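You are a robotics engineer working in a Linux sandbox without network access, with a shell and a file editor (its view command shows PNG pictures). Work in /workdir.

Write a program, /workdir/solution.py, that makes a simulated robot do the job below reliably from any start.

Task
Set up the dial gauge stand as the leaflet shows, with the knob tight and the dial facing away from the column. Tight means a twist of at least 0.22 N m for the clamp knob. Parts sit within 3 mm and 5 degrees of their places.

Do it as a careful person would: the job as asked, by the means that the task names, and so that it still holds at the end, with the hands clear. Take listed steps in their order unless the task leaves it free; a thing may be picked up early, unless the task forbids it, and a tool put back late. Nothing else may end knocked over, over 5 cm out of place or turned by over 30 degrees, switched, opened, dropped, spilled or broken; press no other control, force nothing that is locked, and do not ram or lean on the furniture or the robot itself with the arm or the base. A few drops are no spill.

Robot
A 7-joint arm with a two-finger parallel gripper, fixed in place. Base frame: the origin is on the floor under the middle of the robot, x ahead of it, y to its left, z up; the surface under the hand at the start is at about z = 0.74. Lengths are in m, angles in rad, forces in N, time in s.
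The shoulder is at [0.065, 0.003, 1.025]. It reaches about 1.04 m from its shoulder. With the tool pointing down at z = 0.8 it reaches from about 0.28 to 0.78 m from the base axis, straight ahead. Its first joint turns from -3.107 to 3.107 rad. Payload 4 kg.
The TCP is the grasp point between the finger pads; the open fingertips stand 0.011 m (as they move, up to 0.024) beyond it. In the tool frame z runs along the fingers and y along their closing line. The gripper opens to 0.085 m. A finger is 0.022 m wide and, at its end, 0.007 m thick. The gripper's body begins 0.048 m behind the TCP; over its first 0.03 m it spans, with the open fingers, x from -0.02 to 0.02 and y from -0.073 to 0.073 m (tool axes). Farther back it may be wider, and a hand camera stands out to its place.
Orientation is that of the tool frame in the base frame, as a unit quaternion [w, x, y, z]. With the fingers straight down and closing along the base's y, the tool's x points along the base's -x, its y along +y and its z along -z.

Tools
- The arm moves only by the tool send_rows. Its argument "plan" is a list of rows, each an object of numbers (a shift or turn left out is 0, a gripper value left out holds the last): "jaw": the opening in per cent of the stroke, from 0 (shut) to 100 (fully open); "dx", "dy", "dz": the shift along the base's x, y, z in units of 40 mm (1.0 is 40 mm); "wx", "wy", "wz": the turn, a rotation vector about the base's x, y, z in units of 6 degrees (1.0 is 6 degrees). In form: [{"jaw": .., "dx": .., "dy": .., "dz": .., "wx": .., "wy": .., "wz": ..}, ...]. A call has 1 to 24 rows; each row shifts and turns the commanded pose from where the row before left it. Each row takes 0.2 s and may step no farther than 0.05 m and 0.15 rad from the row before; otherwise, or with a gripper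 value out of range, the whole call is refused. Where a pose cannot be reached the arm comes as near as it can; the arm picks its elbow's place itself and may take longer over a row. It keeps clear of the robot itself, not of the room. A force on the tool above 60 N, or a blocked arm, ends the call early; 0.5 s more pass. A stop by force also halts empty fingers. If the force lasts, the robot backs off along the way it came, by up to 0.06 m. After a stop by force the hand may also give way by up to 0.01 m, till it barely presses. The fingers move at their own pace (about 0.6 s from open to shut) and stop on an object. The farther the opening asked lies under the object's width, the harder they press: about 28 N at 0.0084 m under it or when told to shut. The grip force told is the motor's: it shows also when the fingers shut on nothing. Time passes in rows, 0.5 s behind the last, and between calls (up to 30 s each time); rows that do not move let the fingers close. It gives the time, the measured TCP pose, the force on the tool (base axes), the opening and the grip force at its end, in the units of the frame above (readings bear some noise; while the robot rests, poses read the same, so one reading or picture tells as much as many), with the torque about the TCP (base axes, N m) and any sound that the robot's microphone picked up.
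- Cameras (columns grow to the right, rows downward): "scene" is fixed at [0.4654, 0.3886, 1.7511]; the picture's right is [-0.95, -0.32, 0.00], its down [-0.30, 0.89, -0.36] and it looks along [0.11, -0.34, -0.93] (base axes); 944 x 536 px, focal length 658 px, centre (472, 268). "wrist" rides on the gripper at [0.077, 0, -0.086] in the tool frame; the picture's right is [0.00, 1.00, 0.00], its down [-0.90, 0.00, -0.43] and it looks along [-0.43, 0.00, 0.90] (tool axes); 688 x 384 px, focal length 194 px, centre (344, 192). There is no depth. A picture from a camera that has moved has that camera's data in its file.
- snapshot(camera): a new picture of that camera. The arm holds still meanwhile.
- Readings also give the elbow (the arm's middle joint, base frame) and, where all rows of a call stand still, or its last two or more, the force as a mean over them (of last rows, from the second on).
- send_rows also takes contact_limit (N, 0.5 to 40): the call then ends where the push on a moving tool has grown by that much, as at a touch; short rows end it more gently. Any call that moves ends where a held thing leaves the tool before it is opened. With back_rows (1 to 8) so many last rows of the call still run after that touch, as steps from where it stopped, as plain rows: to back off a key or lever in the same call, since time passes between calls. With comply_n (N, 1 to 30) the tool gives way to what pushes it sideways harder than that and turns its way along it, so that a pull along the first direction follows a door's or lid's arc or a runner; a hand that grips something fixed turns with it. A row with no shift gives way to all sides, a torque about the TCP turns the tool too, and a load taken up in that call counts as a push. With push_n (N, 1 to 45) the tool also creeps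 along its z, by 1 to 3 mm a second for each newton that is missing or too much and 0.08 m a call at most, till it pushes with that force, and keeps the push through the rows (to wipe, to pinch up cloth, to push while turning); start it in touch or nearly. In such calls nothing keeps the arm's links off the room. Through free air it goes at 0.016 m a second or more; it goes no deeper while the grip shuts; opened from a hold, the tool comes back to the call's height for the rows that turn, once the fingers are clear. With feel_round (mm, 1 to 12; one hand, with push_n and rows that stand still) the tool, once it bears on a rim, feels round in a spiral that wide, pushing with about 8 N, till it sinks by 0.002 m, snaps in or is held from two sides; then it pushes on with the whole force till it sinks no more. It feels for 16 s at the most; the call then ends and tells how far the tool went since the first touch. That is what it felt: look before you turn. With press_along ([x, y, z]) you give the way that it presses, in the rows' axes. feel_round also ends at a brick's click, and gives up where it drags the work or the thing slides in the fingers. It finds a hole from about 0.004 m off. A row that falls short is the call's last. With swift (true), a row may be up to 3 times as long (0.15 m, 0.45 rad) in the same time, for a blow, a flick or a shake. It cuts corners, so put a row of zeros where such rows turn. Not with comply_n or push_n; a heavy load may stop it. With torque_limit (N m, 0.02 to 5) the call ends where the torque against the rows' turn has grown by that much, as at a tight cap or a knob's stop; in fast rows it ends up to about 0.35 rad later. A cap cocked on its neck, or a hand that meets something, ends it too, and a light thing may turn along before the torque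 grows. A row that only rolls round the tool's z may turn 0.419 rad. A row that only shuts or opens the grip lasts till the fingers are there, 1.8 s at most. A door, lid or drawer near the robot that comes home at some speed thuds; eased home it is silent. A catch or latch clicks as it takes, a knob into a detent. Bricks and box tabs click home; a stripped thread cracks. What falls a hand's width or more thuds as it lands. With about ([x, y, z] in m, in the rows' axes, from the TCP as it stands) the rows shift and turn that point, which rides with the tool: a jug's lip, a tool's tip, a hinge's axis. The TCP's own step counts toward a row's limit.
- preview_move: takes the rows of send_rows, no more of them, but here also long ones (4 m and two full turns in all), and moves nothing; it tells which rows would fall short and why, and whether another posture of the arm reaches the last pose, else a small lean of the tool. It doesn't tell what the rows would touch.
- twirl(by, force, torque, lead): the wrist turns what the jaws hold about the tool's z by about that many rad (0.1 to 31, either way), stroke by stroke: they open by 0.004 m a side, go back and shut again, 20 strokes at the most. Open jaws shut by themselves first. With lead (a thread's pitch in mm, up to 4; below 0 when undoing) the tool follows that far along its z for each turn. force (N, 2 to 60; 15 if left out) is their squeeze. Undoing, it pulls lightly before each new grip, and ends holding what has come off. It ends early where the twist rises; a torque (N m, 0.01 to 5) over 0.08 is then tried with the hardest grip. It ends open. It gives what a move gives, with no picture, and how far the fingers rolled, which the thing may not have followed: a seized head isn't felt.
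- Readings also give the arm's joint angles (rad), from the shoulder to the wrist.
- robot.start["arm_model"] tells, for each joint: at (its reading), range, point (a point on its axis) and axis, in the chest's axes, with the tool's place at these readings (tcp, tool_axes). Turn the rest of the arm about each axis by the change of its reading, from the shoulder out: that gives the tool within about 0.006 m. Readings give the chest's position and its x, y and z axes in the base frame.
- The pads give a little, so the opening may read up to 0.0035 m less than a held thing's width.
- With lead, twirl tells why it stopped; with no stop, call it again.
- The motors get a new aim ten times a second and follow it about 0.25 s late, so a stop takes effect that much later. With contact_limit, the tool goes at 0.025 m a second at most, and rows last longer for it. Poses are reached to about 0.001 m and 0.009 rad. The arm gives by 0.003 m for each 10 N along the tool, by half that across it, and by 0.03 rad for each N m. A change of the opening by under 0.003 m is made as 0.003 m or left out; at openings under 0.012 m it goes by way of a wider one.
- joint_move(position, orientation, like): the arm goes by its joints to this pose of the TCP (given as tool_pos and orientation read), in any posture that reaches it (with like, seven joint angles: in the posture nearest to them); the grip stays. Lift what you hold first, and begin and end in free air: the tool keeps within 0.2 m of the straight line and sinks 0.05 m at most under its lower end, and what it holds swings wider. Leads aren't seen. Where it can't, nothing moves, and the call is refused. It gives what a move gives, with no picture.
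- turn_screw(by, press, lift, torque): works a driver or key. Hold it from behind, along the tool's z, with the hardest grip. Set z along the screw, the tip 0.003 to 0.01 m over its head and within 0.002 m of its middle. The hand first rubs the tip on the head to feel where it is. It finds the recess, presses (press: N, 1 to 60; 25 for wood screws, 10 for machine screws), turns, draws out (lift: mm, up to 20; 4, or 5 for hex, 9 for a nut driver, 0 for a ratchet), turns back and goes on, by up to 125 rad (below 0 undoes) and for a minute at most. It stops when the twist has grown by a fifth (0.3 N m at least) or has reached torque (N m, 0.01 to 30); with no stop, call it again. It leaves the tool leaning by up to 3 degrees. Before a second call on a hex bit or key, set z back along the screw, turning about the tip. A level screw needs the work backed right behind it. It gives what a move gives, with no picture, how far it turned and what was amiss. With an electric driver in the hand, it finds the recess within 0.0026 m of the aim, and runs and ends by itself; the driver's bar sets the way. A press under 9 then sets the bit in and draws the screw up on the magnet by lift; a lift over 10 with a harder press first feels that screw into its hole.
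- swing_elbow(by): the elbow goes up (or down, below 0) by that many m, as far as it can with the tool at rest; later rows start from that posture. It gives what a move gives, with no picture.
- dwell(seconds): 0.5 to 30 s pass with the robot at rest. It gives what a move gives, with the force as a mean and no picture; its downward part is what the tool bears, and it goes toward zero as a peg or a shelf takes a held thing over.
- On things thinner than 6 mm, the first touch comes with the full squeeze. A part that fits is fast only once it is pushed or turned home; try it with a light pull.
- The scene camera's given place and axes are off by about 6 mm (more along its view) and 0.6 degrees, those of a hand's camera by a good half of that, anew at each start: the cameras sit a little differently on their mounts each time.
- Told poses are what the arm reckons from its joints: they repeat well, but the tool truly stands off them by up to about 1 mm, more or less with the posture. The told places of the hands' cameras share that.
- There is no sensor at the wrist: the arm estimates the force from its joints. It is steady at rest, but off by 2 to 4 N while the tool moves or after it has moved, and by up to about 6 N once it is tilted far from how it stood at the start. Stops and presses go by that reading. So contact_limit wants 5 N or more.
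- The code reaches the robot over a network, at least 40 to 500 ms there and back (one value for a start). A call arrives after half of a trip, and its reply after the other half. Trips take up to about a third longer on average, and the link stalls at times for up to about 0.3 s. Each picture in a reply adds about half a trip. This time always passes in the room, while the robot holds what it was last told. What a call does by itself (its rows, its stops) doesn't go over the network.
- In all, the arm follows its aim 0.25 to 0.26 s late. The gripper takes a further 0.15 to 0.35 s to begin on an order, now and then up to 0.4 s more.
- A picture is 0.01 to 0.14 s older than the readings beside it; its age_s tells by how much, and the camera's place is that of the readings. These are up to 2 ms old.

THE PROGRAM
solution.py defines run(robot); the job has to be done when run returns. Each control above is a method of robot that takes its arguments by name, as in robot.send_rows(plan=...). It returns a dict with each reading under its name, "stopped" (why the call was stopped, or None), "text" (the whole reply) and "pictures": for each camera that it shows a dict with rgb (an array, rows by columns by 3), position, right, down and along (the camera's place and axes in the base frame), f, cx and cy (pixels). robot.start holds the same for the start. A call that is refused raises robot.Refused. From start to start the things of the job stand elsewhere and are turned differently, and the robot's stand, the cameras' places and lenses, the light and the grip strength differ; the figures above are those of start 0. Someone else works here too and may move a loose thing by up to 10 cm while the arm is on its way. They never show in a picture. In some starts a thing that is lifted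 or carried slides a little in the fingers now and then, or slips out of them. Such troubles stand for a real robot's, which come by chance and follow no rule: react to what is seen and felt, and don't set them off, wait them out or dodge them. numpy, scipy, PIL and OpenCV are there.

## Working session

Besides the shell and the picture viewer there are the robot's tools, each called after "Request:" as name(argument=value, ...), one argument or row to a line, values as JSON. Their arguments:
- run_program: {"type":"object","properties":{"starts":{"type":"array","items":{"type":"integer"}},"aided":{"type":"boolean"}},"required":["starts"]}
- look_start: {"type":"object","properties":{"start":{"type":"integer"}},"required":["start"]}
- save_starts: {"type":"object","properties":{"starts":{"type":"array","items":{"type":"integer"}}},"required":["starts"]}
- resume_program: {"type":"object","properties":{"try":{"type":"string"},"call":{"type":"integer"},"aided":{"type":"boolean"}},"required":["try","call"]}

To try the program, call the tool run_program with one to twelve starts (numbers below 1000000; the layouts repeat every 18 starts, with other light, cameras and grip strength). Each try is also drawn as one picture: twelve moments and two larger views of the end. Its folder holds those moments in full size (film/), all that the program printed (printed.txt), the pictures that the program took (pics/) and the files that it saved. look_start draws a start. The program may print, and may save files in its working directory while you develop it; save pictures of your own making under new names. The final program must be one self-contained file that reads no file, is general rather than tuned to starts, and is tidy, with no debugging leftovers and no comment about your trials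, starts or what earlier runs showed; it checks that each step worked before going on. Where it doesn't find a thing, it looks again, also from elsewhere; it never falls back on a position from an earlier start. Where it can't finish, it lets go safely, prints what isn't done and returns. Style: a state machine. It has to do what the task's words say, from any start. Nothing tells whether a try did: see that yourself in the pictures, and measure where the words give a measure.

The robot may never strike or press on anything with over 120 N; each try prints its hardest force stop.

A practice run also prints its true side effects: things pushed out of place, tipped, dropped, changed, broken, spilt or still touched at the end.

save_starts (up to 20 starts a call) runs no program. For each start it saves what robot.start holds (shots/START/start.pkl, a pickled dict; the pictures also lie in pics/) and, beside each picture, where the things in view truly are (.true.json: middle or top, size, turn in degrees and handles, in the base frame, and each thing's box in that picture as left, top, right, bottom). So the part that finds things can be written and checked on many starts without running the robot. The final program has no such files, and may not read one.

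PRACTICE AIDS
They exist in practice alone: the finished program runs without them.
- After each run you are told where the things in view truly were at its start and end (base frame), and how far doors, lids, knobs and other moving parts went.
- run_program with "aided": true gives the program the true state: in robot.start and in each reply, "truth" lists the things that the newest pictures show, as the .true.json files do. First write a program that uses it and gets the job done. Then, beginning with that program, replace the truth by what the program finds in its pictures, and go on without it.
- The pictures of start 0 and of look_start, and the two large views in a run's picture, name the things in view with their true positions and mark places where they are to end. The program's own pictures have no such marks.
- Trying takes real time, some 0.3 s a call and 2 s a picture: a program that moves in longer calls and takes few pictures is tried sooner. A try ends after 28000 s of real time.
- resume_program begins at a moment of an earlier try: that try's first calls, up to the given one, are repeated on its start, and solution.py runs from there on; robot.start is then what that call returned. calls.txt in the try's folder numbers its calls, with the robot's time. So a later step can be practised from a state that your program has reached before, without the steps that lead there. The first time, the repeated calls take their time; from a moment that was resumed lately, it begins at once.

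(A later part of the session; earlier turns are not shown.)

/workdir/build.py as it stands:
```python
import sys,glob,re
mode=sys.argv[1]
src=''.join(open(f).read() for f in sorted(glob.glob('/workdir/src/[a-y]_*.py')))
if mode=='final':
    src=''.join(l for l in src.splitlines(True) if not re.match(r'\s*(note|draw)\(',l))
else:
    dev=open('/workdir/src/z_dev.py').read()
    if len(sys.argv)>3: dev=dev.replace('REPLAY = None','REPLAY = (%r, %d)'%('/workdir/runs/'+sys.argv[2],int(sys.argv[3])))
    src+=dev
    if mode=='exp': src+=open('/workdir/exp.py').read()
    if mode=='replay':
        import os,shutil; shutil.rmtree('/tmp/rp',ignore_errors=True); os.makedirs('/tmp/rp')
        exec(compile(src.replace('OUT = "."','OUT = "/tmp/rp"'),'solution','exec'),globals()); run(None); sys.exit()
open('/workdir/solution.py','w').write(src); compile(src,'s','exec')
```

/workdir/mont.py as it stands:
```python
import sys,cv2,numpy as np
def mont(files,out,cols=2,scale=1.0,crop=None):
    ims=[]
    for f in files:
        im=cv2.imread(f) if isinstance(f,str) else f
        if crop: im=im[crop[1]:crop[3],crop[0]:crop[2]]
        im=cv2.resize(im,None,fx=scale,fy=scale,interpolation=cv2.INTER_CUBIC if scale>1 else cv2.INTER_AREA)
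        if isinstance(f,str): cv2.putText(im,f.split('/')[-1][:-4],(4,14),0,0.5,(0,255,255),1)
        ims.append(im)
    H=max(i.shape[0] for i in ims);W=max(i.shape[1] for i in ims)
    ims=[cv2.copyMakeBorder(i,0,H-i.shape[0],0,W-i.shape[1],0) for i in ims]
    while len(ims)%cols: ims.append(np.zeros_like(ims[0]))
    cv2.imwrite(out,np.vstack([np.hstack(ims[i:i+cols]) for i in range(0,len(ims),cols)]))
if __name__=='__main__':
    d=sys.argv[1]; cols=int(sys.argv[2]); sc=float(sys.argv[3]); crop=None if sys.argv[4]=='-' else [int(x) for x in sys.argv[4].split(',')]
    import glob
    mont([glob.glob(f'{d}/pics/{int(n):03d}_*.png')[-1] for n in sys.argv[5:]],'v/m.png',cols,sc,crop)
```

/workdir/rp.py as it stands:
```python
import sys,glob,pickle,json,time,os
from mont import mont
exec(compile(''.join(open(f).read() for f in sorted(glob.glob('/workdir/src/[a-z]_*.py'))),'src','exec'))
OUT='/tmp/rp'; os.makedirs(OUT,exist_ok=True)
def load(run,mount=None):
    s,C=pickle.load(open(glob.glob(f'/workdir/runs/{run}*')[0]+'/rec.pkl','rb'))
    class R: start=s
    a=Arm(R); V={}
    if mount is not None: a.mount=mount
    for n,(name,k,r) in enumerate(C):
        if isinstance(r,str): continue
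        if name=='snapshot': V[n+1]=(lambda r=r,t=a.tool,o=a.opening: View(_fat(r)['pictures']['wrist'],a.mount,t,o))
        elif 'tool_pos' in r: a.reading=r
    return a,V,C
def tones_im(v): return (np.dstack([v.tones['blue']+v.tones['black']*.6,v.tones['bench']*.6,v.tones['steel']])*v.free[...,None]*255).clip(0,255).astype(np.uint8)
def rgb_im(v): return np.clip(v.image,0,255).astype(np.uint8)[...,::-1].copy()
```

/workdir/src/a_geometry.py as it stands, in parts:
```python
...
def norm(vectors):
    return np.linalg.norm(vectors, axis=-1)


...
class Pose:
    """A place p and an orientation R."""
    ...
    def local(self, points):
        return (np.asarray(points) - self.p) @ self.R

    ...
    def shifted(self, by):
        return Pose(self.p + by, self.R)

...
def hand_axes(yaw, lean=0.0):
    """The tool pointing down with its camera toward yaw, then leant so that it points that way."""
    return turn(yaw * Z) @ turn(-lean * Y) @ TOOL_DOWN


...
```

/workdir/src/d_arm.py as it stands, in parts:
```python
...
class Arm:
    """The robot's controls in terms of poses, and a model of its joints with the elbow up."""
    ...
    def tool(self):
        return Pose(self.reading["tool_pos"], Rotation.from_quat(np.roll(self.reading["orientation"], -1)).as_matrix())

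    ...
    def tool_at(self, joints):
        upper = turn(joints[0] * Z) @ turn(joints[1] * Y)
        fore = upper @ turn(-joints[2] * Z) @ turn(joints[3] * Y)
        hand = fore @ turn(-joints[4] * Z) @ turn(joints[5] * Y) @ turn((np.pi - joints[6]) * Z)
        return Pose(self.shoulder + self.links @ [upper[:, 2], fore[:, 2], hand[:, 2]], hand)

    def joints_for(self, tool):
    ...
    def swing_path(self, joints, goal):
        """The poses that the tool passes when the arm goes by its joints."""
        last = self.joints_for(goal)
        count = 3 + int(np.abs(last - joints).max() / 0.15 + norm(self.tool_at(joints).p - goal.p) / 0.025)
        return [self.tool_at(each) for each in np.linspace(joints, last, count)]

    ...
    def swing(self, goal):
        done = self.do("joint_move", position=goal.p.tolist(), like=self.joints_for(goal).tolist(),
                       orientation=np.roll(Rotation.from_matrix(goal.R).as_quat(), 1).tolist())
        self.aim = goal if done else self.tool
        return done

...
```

View /workdir/v/m.png

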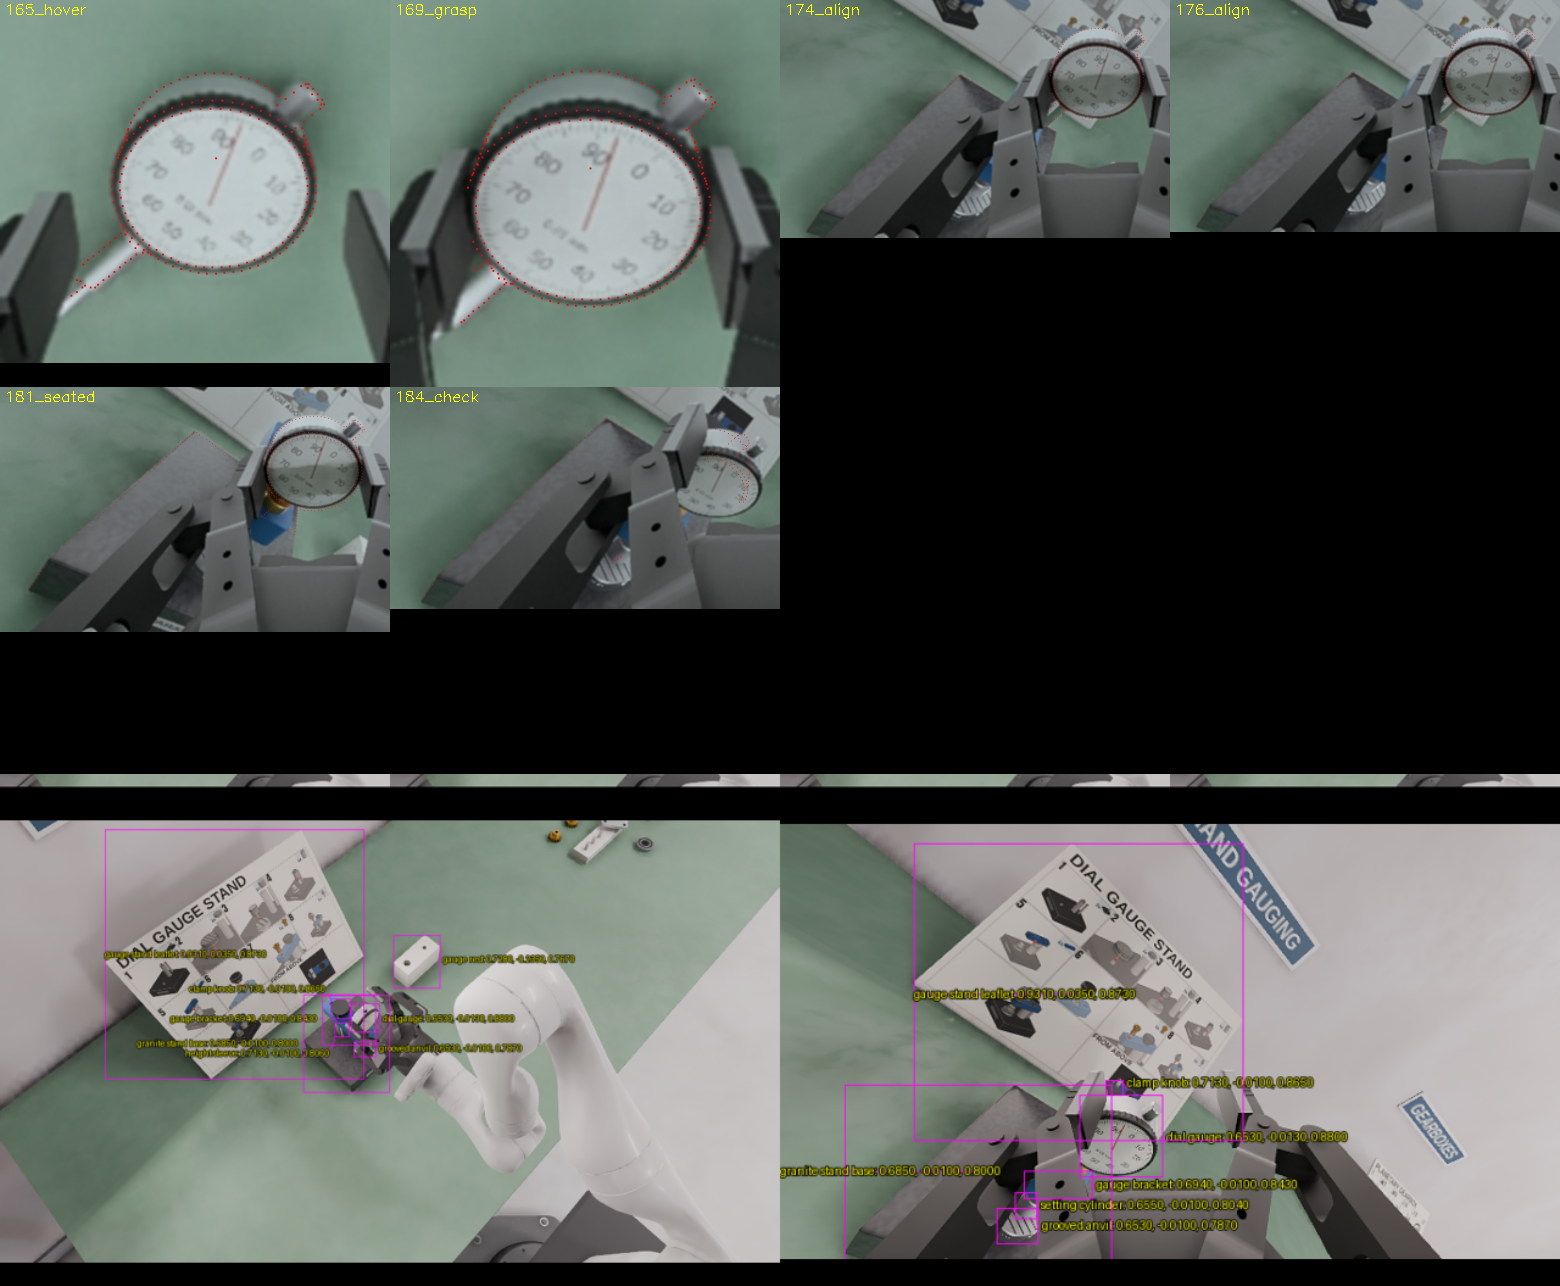

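```bash
cd /workdir; for s in 013_start10 013_start8 013_start2; do echo == $s; grep -B3 -A0 "SETBACK" runs/$s/log.txt | grep -E "send_rows|joint_move|SETB" | cut -c1-150;  grep -A40 SETBACK runs/$s/log.txt | grep find | head -8 | cut -c1-120; done; grep -E "find gauge br|moved|plan" runs/013_start8/log.txt | sed -n '8,18p' | cut -c1-180; python - <<'E'
exec(open('/workdir/rp.py').read())
a,V,C=load('013_start8'); ns=[n for n in V if n>100][:3]
a2,V2,C=load('013_start2'); n2=[n for n in V2 if 290<n<312][:3]
vs=[V[n]() for n in ns[1:]]+[V2[n]() for n in n2[:1]]
mont([rgb_im(v) for v in vs]+[tones_im(v) for v in vs],'v/m.png',3,.75)
E
```

```text
== 013_start10
56   . send_rows 4x[ 0.   0.  27.2]  [0.8007 0.2227 0.7961] F [0.8 0.4 -1.3] w 0.0248 39.5 t 119.2 
57   . send_rows 3x[ 0.  0. 70.]  [0.8008 0.2229 0.8656] F [1.4 -0.6 0.1] w 0 28 t 120.9 stopped in row 3: the held thing left the tool; the commanded
57 SETBACK the way up was stopped
102   . send_rows 5x[ 0.   0.  38.3]  [0.5313 0.0668 0.8263] F [0.6 0.1 1.2] w 0 28.2 t 185.7 stopped in row 5: the held thing left the tool; the comm
102 SETBACK it is not in the fingers
127   . send_rows 2x[ 0.  0. 40.]  [0.532 0.0622 0.8662] F [0.8 -0.6 -0.7] w 0.0312 39.4 t 221.8 
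128   . joint_move   [0.6053 0.0454 0.8879] F [1.1 -0.9 1.2] w 0 28 t 223.6 the held thing left the tool; the commanded pose is now the measured one
128 SETBACK the way across was stopped
198   . send_rows 4x[ 0.   0.  25.5]  [0.6565 -0.2656 0.7937] F [1 0.7 0.7] w 0.024 1.2 t 333.8 stopped in row 4: the held thing left the tool; the co
198 SETBACK it is not in the fingers
72 find setting cylinder 0.989 P[0.8006 0.2267 0.7386|x [1. 0. 0.] z [0. 0. 1.]]
76 find setting cylinder 0.9961 P[0.8003 0.2270 0.7386|x [1. 0. 0.] z [0. 0. 1.]]
117 find height sleeve 0.9263 P[0.5319 0.0620 0.7386|x [1. 0. 0.] z [0. 0. 1.]]
121 find height sleeve 0.9152 P[0.5317 0.0618 0.7386|x [1. 0. 0.] z [0. 0. 1.]]
143 find height sleeve 0.9107 P[0.5918 0.0486 0.7386|x [1. 0. 0.] z [0. 0. 1.]]
147 find height sleeve 0.8562 P[0.5908 0.0486 0.7386|x [1. 0. 0.] z [0. 0. 1.]]
214 find clamp knob 0.7863 P[0.6596 -0.2659 0.7386|x [1. 0. 0.] z [0. 0. 1.]]
218 find clamp knob 0.7759 P[0.6584 -0.2657 0.7386|x [1. 0. 0.] z [0. 0. 1.]]
== 013_start8
961   . send_rows 4x[ 0.   0.  28.3]  [0.4531 0.2703 0.7964] F [-0.3 0.6 -0.8] w 0.036 33.1 t 2836 
962   . send_rows 3x[ 0.  0. 70.]  [0.4535 0.2707 0.8661] F [1.5 -0.3 1.9] w 0.0256 0.1 t 2838 stopped in row 3: the held thing left the tool; the com
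962 SETBACK the way up was stopped
1055   . send_rows 3x[ 0.  0. 70.]  [0.7414 -0.1227 0.8604] F [-0.7 -1.3 1.2] w 0.056 33 t 3161 
1056   REFUSED joint_move it found no way there; nothing moved
1056 SETBACK it found no way there; nothing moved
977 find gauge bracket 0.9414 P[0.4695 0.2823 0.7399|x [0.9  0.44 0.  ] z [0. 0. 1.]]
981 find gauge bracket 0.8247 P[0.4692 0.2820 0.7399|x [0.9  0.45 0.  ] z [0. 0. 1.]]
== 013_start2
321   . send_rows 4x[ 0.   0.  25.9]  [0.7586 -0.2736 0.7908] F [0.3 -1.1 -2.3] w 0.0556 27.9 t 898.1 
322   . send_rows 3x[ 0.  0. 70.]  [0.7589 -0.2739 0.8604] F [-0.3 0 2.2] w 0 21.2 t 900.9 stopped in row 3: the held thing left the tool; the command
322 SETBACK the way up was stopped
348   . send_rows 3x[ 0.  0. 70.]  [0.7579 -0.2707 0.8603] F [-0.9 -0.4 -1] w 0.056 29.2 t 953 
349   REFUSED joint_move it found no way there; nothing moved
349 SETBACK it found no way there; nothing moved
337 find dial gauge 0.6558 P[0.7592 -0.2730 0.7393|x [ 0.7  -0.71  0.  ] z [0. 0. 1.]]
342 find dial gauge 0.7115 P[0.7598 -0.2740 0.7393|x [ 0.69 -0.73  0.  ] z [0. 0. 1.]]
91 plan False 0.03686 P[0.4536 0.2702 0.7669|x [0.96 0.29 0.  ] z [ 0.  0. -1.]] P[0.7044 0.0408 0.8589|x [1. 0. 0.] z [ 0.  0. -1.]]
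96 find gauge bracket 0.754 P[0.4247 0.2619 0.7399|x [-0.96 -0.29  0.  ] z [0. 0. 1.]]
96 moved 119.7 [-36.53 -10.66   0.  ]
96 plan False 1.248 P[0.4324 0.2641 0.7669|x [-0.96 -0.29  0.  ] z [ 0.  0. -1.]] P[0.7044 0.0408 0.8589|x [1. 0. 0.] z [ 0.  0. -1.]]
101 find gauge bracket 0.926 P[0.4619 0.2727 0.7399|x [0.96 0.29 0.  ] z [0. 0. 1.]]
101 moved 120.3 [37.18 10.83  0.  ]
101 plan False 0.03716 P[0.4543 0.2704 0.7669|x [0.96 0.29 0.  ] z [ 0.  0. -1.]] P[0.7044 0.0408 0.8589|x [1. 0. 0.] z [ 0.  0. -1.]]
106 find gauge bracket 0.7477 P[0.4248 0.2617 0.7399|x [-0.96 -0.29  0.  ] z [0. 0. 1.]]
106 moved 120.3 [-37.13 -10.98   0.  ]
106 plan False 1.246 P[0.4325 0.2640 0.7669|x [-0.96 -0.29  0.  ] z [ 0.  0. -1.]] P[0.7044 0.0408 0.8589|x [1. 0. 0.] z [ 0.  0. -1.]]
111 find gauge bracket 0.9113 P[0.4617 0.2727 0.7399|x [0.96 0.29 0.  ] z [0. 0. 1.]]
```

View /workdir/v/m.png

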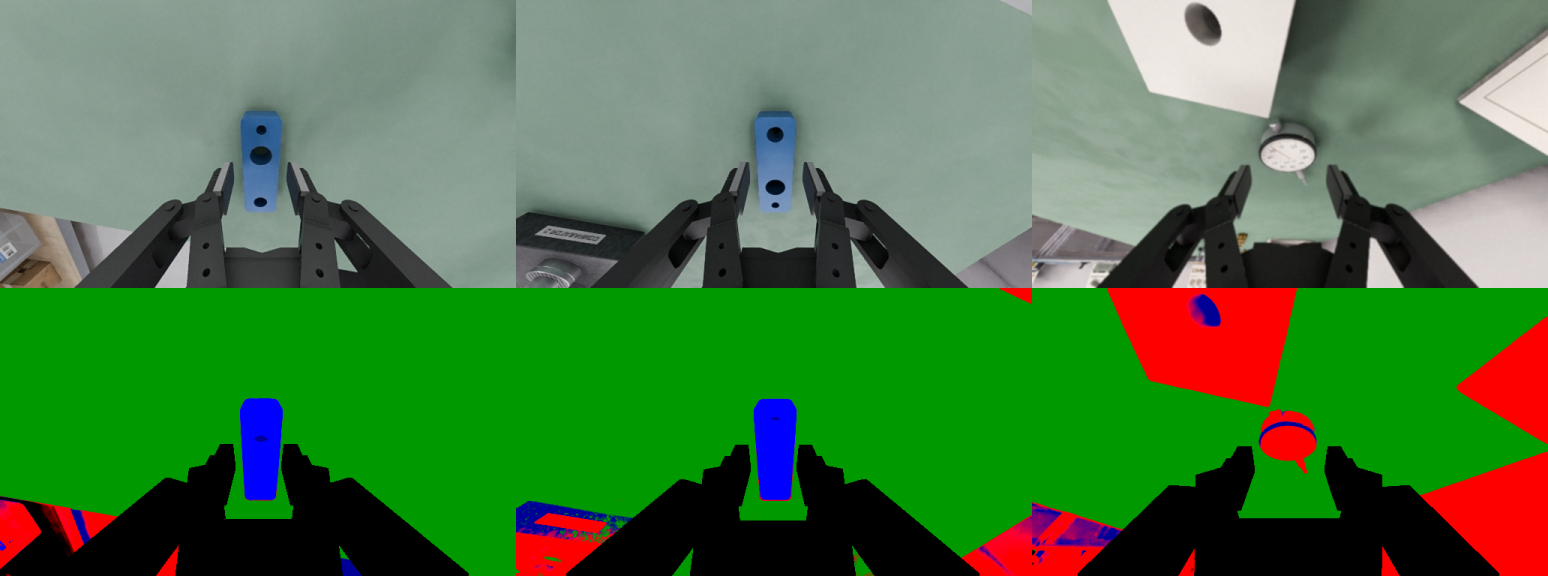

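```bash
cd /workdir; for s in 013_start13 013_start10 013_start8 013_start2; do echo == $s; grep -E " align | seating |STATE SEAT" runs/$s/log.txt | sed 's/  */ /g' | awk '/ align /{a=$0} /STATE SEAT/{print $4,$5,a; f=1} / seating /{l=$0; if(f){print "      ",l; f=0}}' | cut -c1-125; done; python - <<'E'
exec(open('/workdir/rp.py').read())
for run in ('013_start8','013_start2','013_start13','013_start10'):
    s,C=pickle.load(open(f'runs/{run}/rec.pkl','rb'))
    class R: start=s
    a=Arm(R); n=max(i for i,c in enumerate(C) if c[0]=='joint_move'); q=np.array(C[n-1][2]['joint angles']); k=C[n][1]
    g=Pose(k['position'],Rotation.from_quat(np.roll(k['orientation'],-1)).as_matrix()); P=np.array([p.p for p in a.swing_path(q,g)])
    d=P[-1]-P[0]; d/=norm(d); print(run,q,np.array(k['like']),'dev %.3f sag %.3f'%(norm(np.cross(P-P[0],d)).max(),min(P[0,2],P[-1,2])-P[:,2].min()),C[n][2] if isinstance(C[n][2],str) else C[n][2]['joint angles'])
E
```

```text
== 013_start13
grooved anvil 39 align [ 0.91 -0.26 24. ] [ 1.13 -0.22 24.96] [ 0. 0. -15.01]
       42 seating [-0.01 0.06 -0. ] [ 0.01 -0.02 -0.2 ] [-2.8 -0.8 4.7] [0.25 0.04 0.2]
setting cylinder 60 align [ 0.11 -0.06 16. ] [ 0.36 -0.15 16.04] [ 0. -0. -14.97]
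       63 seating [ 0.31 0.2 -0.1 ] [-0.01 0.02 0.22] [-0.2 0.5 2.4] [0.02 0.11 0.11]
height sleeve 81 align [-1.38 -0.26 89. ] [-0.51 -0.15 89.03] [0. 0. 0.07]
       85 seating [-0.65 0.05 52. ] [ 0. -0.11 -0.1 ] [-0.9 -1.3 0.4] [0.19 -0.04 0.18]
gauge bracket 106 align [ 0.99 -0.16 37. ] [ 1.3 -0.38 37.56] [ 0. 0. -0.37]
       110 seating [ 0.37 0.03 -0.1 ] [ 0.04 0.11 -0.07] [-0.5 -1.7 -0.7] [0.28 0.06 0.23]
clamp knob 128 align [-0.18 -0.31 23. ] [-0.3 -0.03 22.85] [ -0. 0. -29.93]
       131 seating [-1.05 -0.05 6.6 ] [-0.23 0.2 0.19] [-0.2 0.6 0.3] [0.12 0.01 0.22]
flanged bush 152 align [-0.47 0.4 36. ] [-1.49 0.16 33.34] [ 0. 0. 14.99]
       156 seating [ 0.26 0.14 -0.3 ] [ 0.06 -0.3 -0.24] [-2.6 -1.7 6.8] [0.37 0.1 0.16]
dial gauge 176 align [ 0.39 0.05 58.5 ] [ 2.18 -0.4 58.59] [-0. -0. 0.05]
       180 seating [-0.07 0.57 -0.63] [ 0.33 -0.5 0.11] [-1.8 0.9 -1.9] [0.12 -0.23 0.24]
== 013_start10
grooved anvil 39 align [ 0.22 0.26 24. ] [-0.18 0. 24.7 ] [ 0. -0. 0.08]
       42 seating [-0.36 0.28 -0.1 ] [ 0. 0.11 -0. ] [ 1.6 -0.4 0.3] [0.07 0.21 0.15]
setting cylinder 85 align [ 0.27 0.04 16. ] [-0.15 0.54 13.38] [ -0. 0. -14.95]
       88 seating [-0. -0.23 0.6 ] [-0.02 0.01 0.11] [ 3. -1.3 1.6] [0.11 0.5 0.2]
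height sleeve 156 align [-0.14 -0.35 89. ] [ 0.13 -0.17 89.96] [0. 0. 0.12]
       162 seating [-0.1 -0.16 -0.2 ] [ 0. 0. -0.07] [0.6 0.4 2.3] [0.03 0.14 0.04]
gauge bracket 180 align [ 1.46 0.17 37. ] [ 1.08 -0.32 37.02] [ 0. 0. -0.05]
       184 seating [ 0.43 0.22 -0.2 ] [-0.17 -0.15 -0.06] [ 1. 1.6 -1.1] [-0.24 0.13 0.14]
clamp knob 227 align [-1.59 0.07 23. ] [-1.42 -0.31 20.58] [-0. -0. 30.07]
       230 seating [0.07 0.4 9.2 ] [ 0.24 0.28 -0.12] [1.8 0.5 2.1] [-0.11 0.21 0.17]
flanged bush 254 align [-0.77 0.09 36. ] [-1.38 0.55 34.01] [-0. -0. 15.07]
       258 seating [ 0.17 -0.29 -0.2 ] [-0.14 -0.29 -0.08] [-1.2 1.8 9.9] [-0.32 0.15 0.07]
dial gauge 276 align [-1.14 -0.18 58.5 ] [ 0.49 -1.38 57.22] [-0. -0. -0.51]
       280 seating [0.39 0.51 0.68] [ 0.27 -0.52 0.03] [1.4 3.7 4.2] [0.14 0.31 -0.36]
== 013_start8
grooved anvil 39 align [-0.02 0.16 24. ] [-0.33 0.12 24.29] [ -0. 0. -14.96]
       42 seating [0.14 0.07 0. ] [-0.13 -0.01 0.02] [-0.5 -0.4 2.3] [0.05 -0.02 0.07]
setting cylinder 60 align [-0.51 -0.17 16. ] [-1. -0.18 14.21] [ 0. -0. 15.06]
       63 seating [0.36 0. 0.2 ] [ 0.1 -0.08 -0.14] [-0.4 0.4 1.3] [-0.07 0.07 0.05]
height sleeve 81 align [-0.09 -0.13 89. ] [-0.12 0.2 89.73] [ 0. 0. -15.]
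       87 seating [ 0.15 -0.31 -0.1 ] [ 0. 0. -0.03] [-1.8 0.5 7.2] [-0.14 0.22 0.08]
gauge bracket 990 align [ 0.46 -0.1 37. ] [ 0.54 -0.38 37.58] [-0. 0. 0.47]
       994 seating [0.65 0.14 0.1 ] [ 0.02 0.08 -0.01] [ 0.4 -0.5 0. ] [-0.02 0.18 0.16]
clamp knob 1012 align [ 0.16 -0.02 23. ] [ 1.2 0.34 24.09] [ 0. -0. 15.14]
       1015 seating [-0.38 -0.48 6.7 ] [-0.23 0.13 -0.03] [ 0.4 -2.1 2. ] [0.2 0.13 0.09]
flanged bush 1036 align [ 0.06 -0.05 36. ] [-0.48 -0.59 35.15] [ 0. 0. 15.08]
       1040 seating [0.5 0.92 0.1 ] [-0.08 -0.36 -0.09] [-0.4 1.5 8.3] [0.05 0.09 0.18]
== 013_start2
grooved anvil 44 align [ 0.14 -0.46 24. ] [ 0.09 -0.12 24.99] [ 0. -0. -14.66]
       47 seating [-0.28 -0.23 -0. ] [ 0. -0.31 -0.24] [-2.7 -0.9 6.8] [0.25 0.12 0.1]
setting cylinder 65 align [-0.23 -0.02 16. ] [-0.22 0.28 16.3 ] [ -0. -0. -14.87]
       68 seating [0.57 0.04 0.2 ] [ 0.18 0.06 -0.02] [-0.5 0.2 2.8] [0.02 0.01 0.24]
height sleeve 86 align [-1.14 -0.38 89. ] [ 0.21 -0.6 90.15] [-0. -0. -0.03]
       92 seating [-0.57 -0.01 -0.3 ] [0. 0.11 0.12] [-6.5 1.1 7.8] [-0.03 -0.02 0.09]
gauge bracket 110 align [-0.9 -0.17 37. ] [-0.96 -0.08 34.22] [-0. 0. 0.23]
       113 seating [-1.16 -0.05 20.6 ] [ 0.2 0.3 -0.01] [-0.2 -0.4 -1.3] [0.16 0.23 -0.04]
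clamp knob 134 align [ 0.25 0.08 23. ] [-0.27 0.14 22.93] [-0. 0. 14.91]
       137 seating [-0.33 -0.1 6.2 ] [ 0.12 -0.03 0.16] [-0.4 -1.7 0.8] [0.29 -0.01 0.14]
flanged bush 158 align [ 0.13 -0.21 36. ] [-0.53 -0.46 34.46] [-0. -0. 14.94]
       162 seating [0.68 0.67 0.1 ] [ 0.02 -0.04 -0.12] [1.1 0.6 2.1] [0.1 0.1 0.17]
013_start8 [-0.13  1.08 -0.04  0.68  0.16  1.35  1.82] [ 0.15  0.34  0.    2.37 -0.18 -1.02  0.07] dev 0.122 sag 0.000 it found no way there; nothing moved
013_start2 [-0.31  1.12 -0.04  0.6   0.23  1.24  2.3 ] [-0.1   0.46  0.    2.38  0.19 -1.01 -0.32] dev 0.089 sag 0.002 it found no way there; nothing moved
013_start13 [-0.41  0.63  0.06  1.51 -0.04  1.01 -1.29] [-0.04  0.62  0.    2.44  0.04 -1.49  0.76] dev 0.125 sag 0.033 [-0.049, 0.623, -0.01, 2.442, 0.042, -1.494, 0.768]
013_start10 [-0.43  0.65 -0.02  1.46  0.02  1.03 -1.35] [-0.04  0.63  0.    2.44  0.04 -1.51  0.81] dev 0.127 sag 0.035 [-0.028, 0.634, 0.026, 2.443, 0.051, -1.51, 0.789]
```

```bash
cd /workdir; cat > t_slide.py <<'E'
exec(open('/workdir/rp.py').read())
for run in sys.argv[1:]:
    d=glob.glob(f'runs/{run}*')[0]; a,V,C=load(run); L=open(d+'/log.txt').read().splitlines(); part=None; out=[]
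    for l in L:
        w=l.split()
        if len(w)>3 and w[1]=='STATE': part=' '.join(w[3:])
        if len(w)>2 and w[1] in('grasped','align'):
            n=int(w[0]); r=C[n-1][2]; t=[t for t in r.get('truth',[]) if t['name']==part]
            rd=next(c[2] for c in C[n-1::-1] if isinstance(c[2],dict) and 'tool_pos' in c[2]); a.reading=rd
            if not t: continue
            p=a.tool.local(t[0]['centre'])*1000
            if w[1]=='grasped': p0=p; 
            else: out.append('%s %s t%d'%(part[-5:],(p-p0).round(0).astype(int),t[0]['tilt']))
    print(run,' | '.join(out))
E
python t_slide.py 013_start13 013_start10 013_start8 013_start2 011
cat > exp.py <<'E'
def _run(robot):
    arm=Arm(robot)
    s,C=pickle.load(open('/workdir/runs/013_start8/rec.pkl','rb'))
    n=max(i for i,c in enumerate(C) if c[0]=='joint_move'); k=C[n][1]; q=np.array(C[n-1][2]['joint angles'])
    g=Pose(k['position'],Rotation.from_quat(np.roll(k['orientation'],-1)).as_matrix()); A=arm.tool_at(q)
    def go(t,p):
        try: arm.swing(p); print(t,'ok',arm.reading['joint angles'],arm.reading['clock']); return True
        except robot.Refused as e: print(t,'refused',arm.joints_for(p))
    go('A',A); go('g',g)
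    for nm,m in (('mid',Pose([.6,0,.97],hand_axes(0,.4))),):
        go(nm,m); go('g',g)
    go('A',A); go('A+',A.shifted([-.05,0,.07])); go('g',g)
    go('A',A); go('g+',g.shifted([0,0,.05])); go('A',A)
    B=Pose(A.p,hand_axes(0,0)); go('B',B); go('g',g)
E
python build.py exp
```

```text
013_start13 anvil [-1  0  0] t0 | inder [1 0 0] t0 | leeve [0 0 0] t0 | acket [0 0 0] t0 |  knob [0 1 0] t0 |  bush [1 0 0] t1 | gauge [-1 -2 -1] t1 | gauge [-1 -1 -1] t1
013_start10 anvil [-1  0  0] t0 | inder [-1  0  0] t0 | leeve [0 0 0] t0 | acket [ 0  1 -1] t1 |  knob [0 0 2] t1 |  bush [0 0 0] t1 | gauge [1 0 0] t1
013_start8 anvil [ 0  0 -1] t0 | inder [0 0 0] t0 | leeve [0 0 0] t0 | acket [0 1 0] t0 |  knob [0 0 0] t0 |  bush [ 0 -1  0] t0
013_start2 anvil [-1  0  0] t0 | inder [ 0 -1  0] t0 | leeve [0 0 0] t0 | acket [-1  0  4] t4 |  knob [ 0  1 -1] t0 |  bush [ 0  0 -1] t0
011 anvil [0 1 0] t0 | inder [ 0 -1  0] t0 | leeve [0 0 0] t1 | acket [1 0 0] t0
```

Request:
run_program(
  starts=[8],
  aided=true,
)

```text
start 8: the program ran to its end; ended at 76 s after 12 calls; force stops 0; side effects: none; picture: runs/014_start8/film.png
truly, at the start (base frame, m): grooved anvil middle [0.692, 0.215, 0.747], turned 15.0 degrees; setting cylinder middle [0.818, 0.067, 0.75], turned -164.0 degrees; height sleeve middle [0.545, 0.126, 0.766], turned 113.0 degrees; gauge bracket middle [0.444, 0.267, 0.751], turned -73.0 degrees; flanged bush middle [0.626, -0.156, 0.796], turned -105.0 degrees; dial gauge middle [0.746, -0.146, 0.75], turned 10.0 degrees; clamp knob middle [0.554, -0.074, 0.751], turned 91.0 degrees; granite stand base middle [0.685, 0.04, 0.8], turned -90.0 degrees
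truly, at the end (base frame, m): grooved anvil middle [0.692, 0.215, 0.747], turned 15.0 degrees; setting cylinder middle [0.818, 0.067, 0.75], turned -164.0 degrees; gauge bracket middle [0.444, 0.267, 0.751], turned -73.0 degrees; flanged bush middle [0.626, -0.156, 0.796], turned -105.0 degrees; dial gauge middle [0.746, -0.146, 0.75], turned 10.0 degrees; clamp knob middle [0.554, -0.074, 0.751], turned 91.0 degrees; granite stand base middle [0.685, 0.04, 0.8], turned -90.0 degrees; gauge rest middle [0.618, -0.185, 0.767], turned -105.0 degrees; gauge stand leaflet middle [0.961, 0.054, 0.873], turned -89.0 degrees
A ok [-0.133, 1.08, -0.024, 0.672, 0.15, 1.354, 1.836] 3.7
g ok [0.134, 0.34, -0.017, 2.368, -0.182, -1.009, 0.075] 11.5
mid ok [0.012, 0.363, 0.021, 1.754, -0.019, 0.621, 0.021] 17.2
g ok [0.154, 0.339, 0.012, 2.368, -0.168, -1.007, 0.061] 22.9
A ok [-0.14, 1.072, -0.045, 0.693, 0.169, 1.335, 1.82] 30.7
A+ ok [-0.145, 0.871, -0.023, 0.89, 0.143, 1.342, 1.841] 32.4
g ok [0.133, 0.339, -0.019, 2.37, -0.183, -1.012, 0.077] 40.1
A ok [-0.133, 1.079, -0.024, 0.679, 0.148, 1.347, 1.829] 47.9
g+ ok [0.115, 0.204, -0.042, 2.299, -0.222, -0.813, 0.138] 55.0
A ok [-0.138, 1.075, -0.037, 0.688, 0.162, 1.339, 1.822] 62.2
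B ok [-0.18, 1.133, 0.003, 0.55, -0.002, 1.461, 0.18] 68.0
g ok [0.148, 0.342, 0.005, 2.372, -0.168, -1.019, 0.059] 76.1
```

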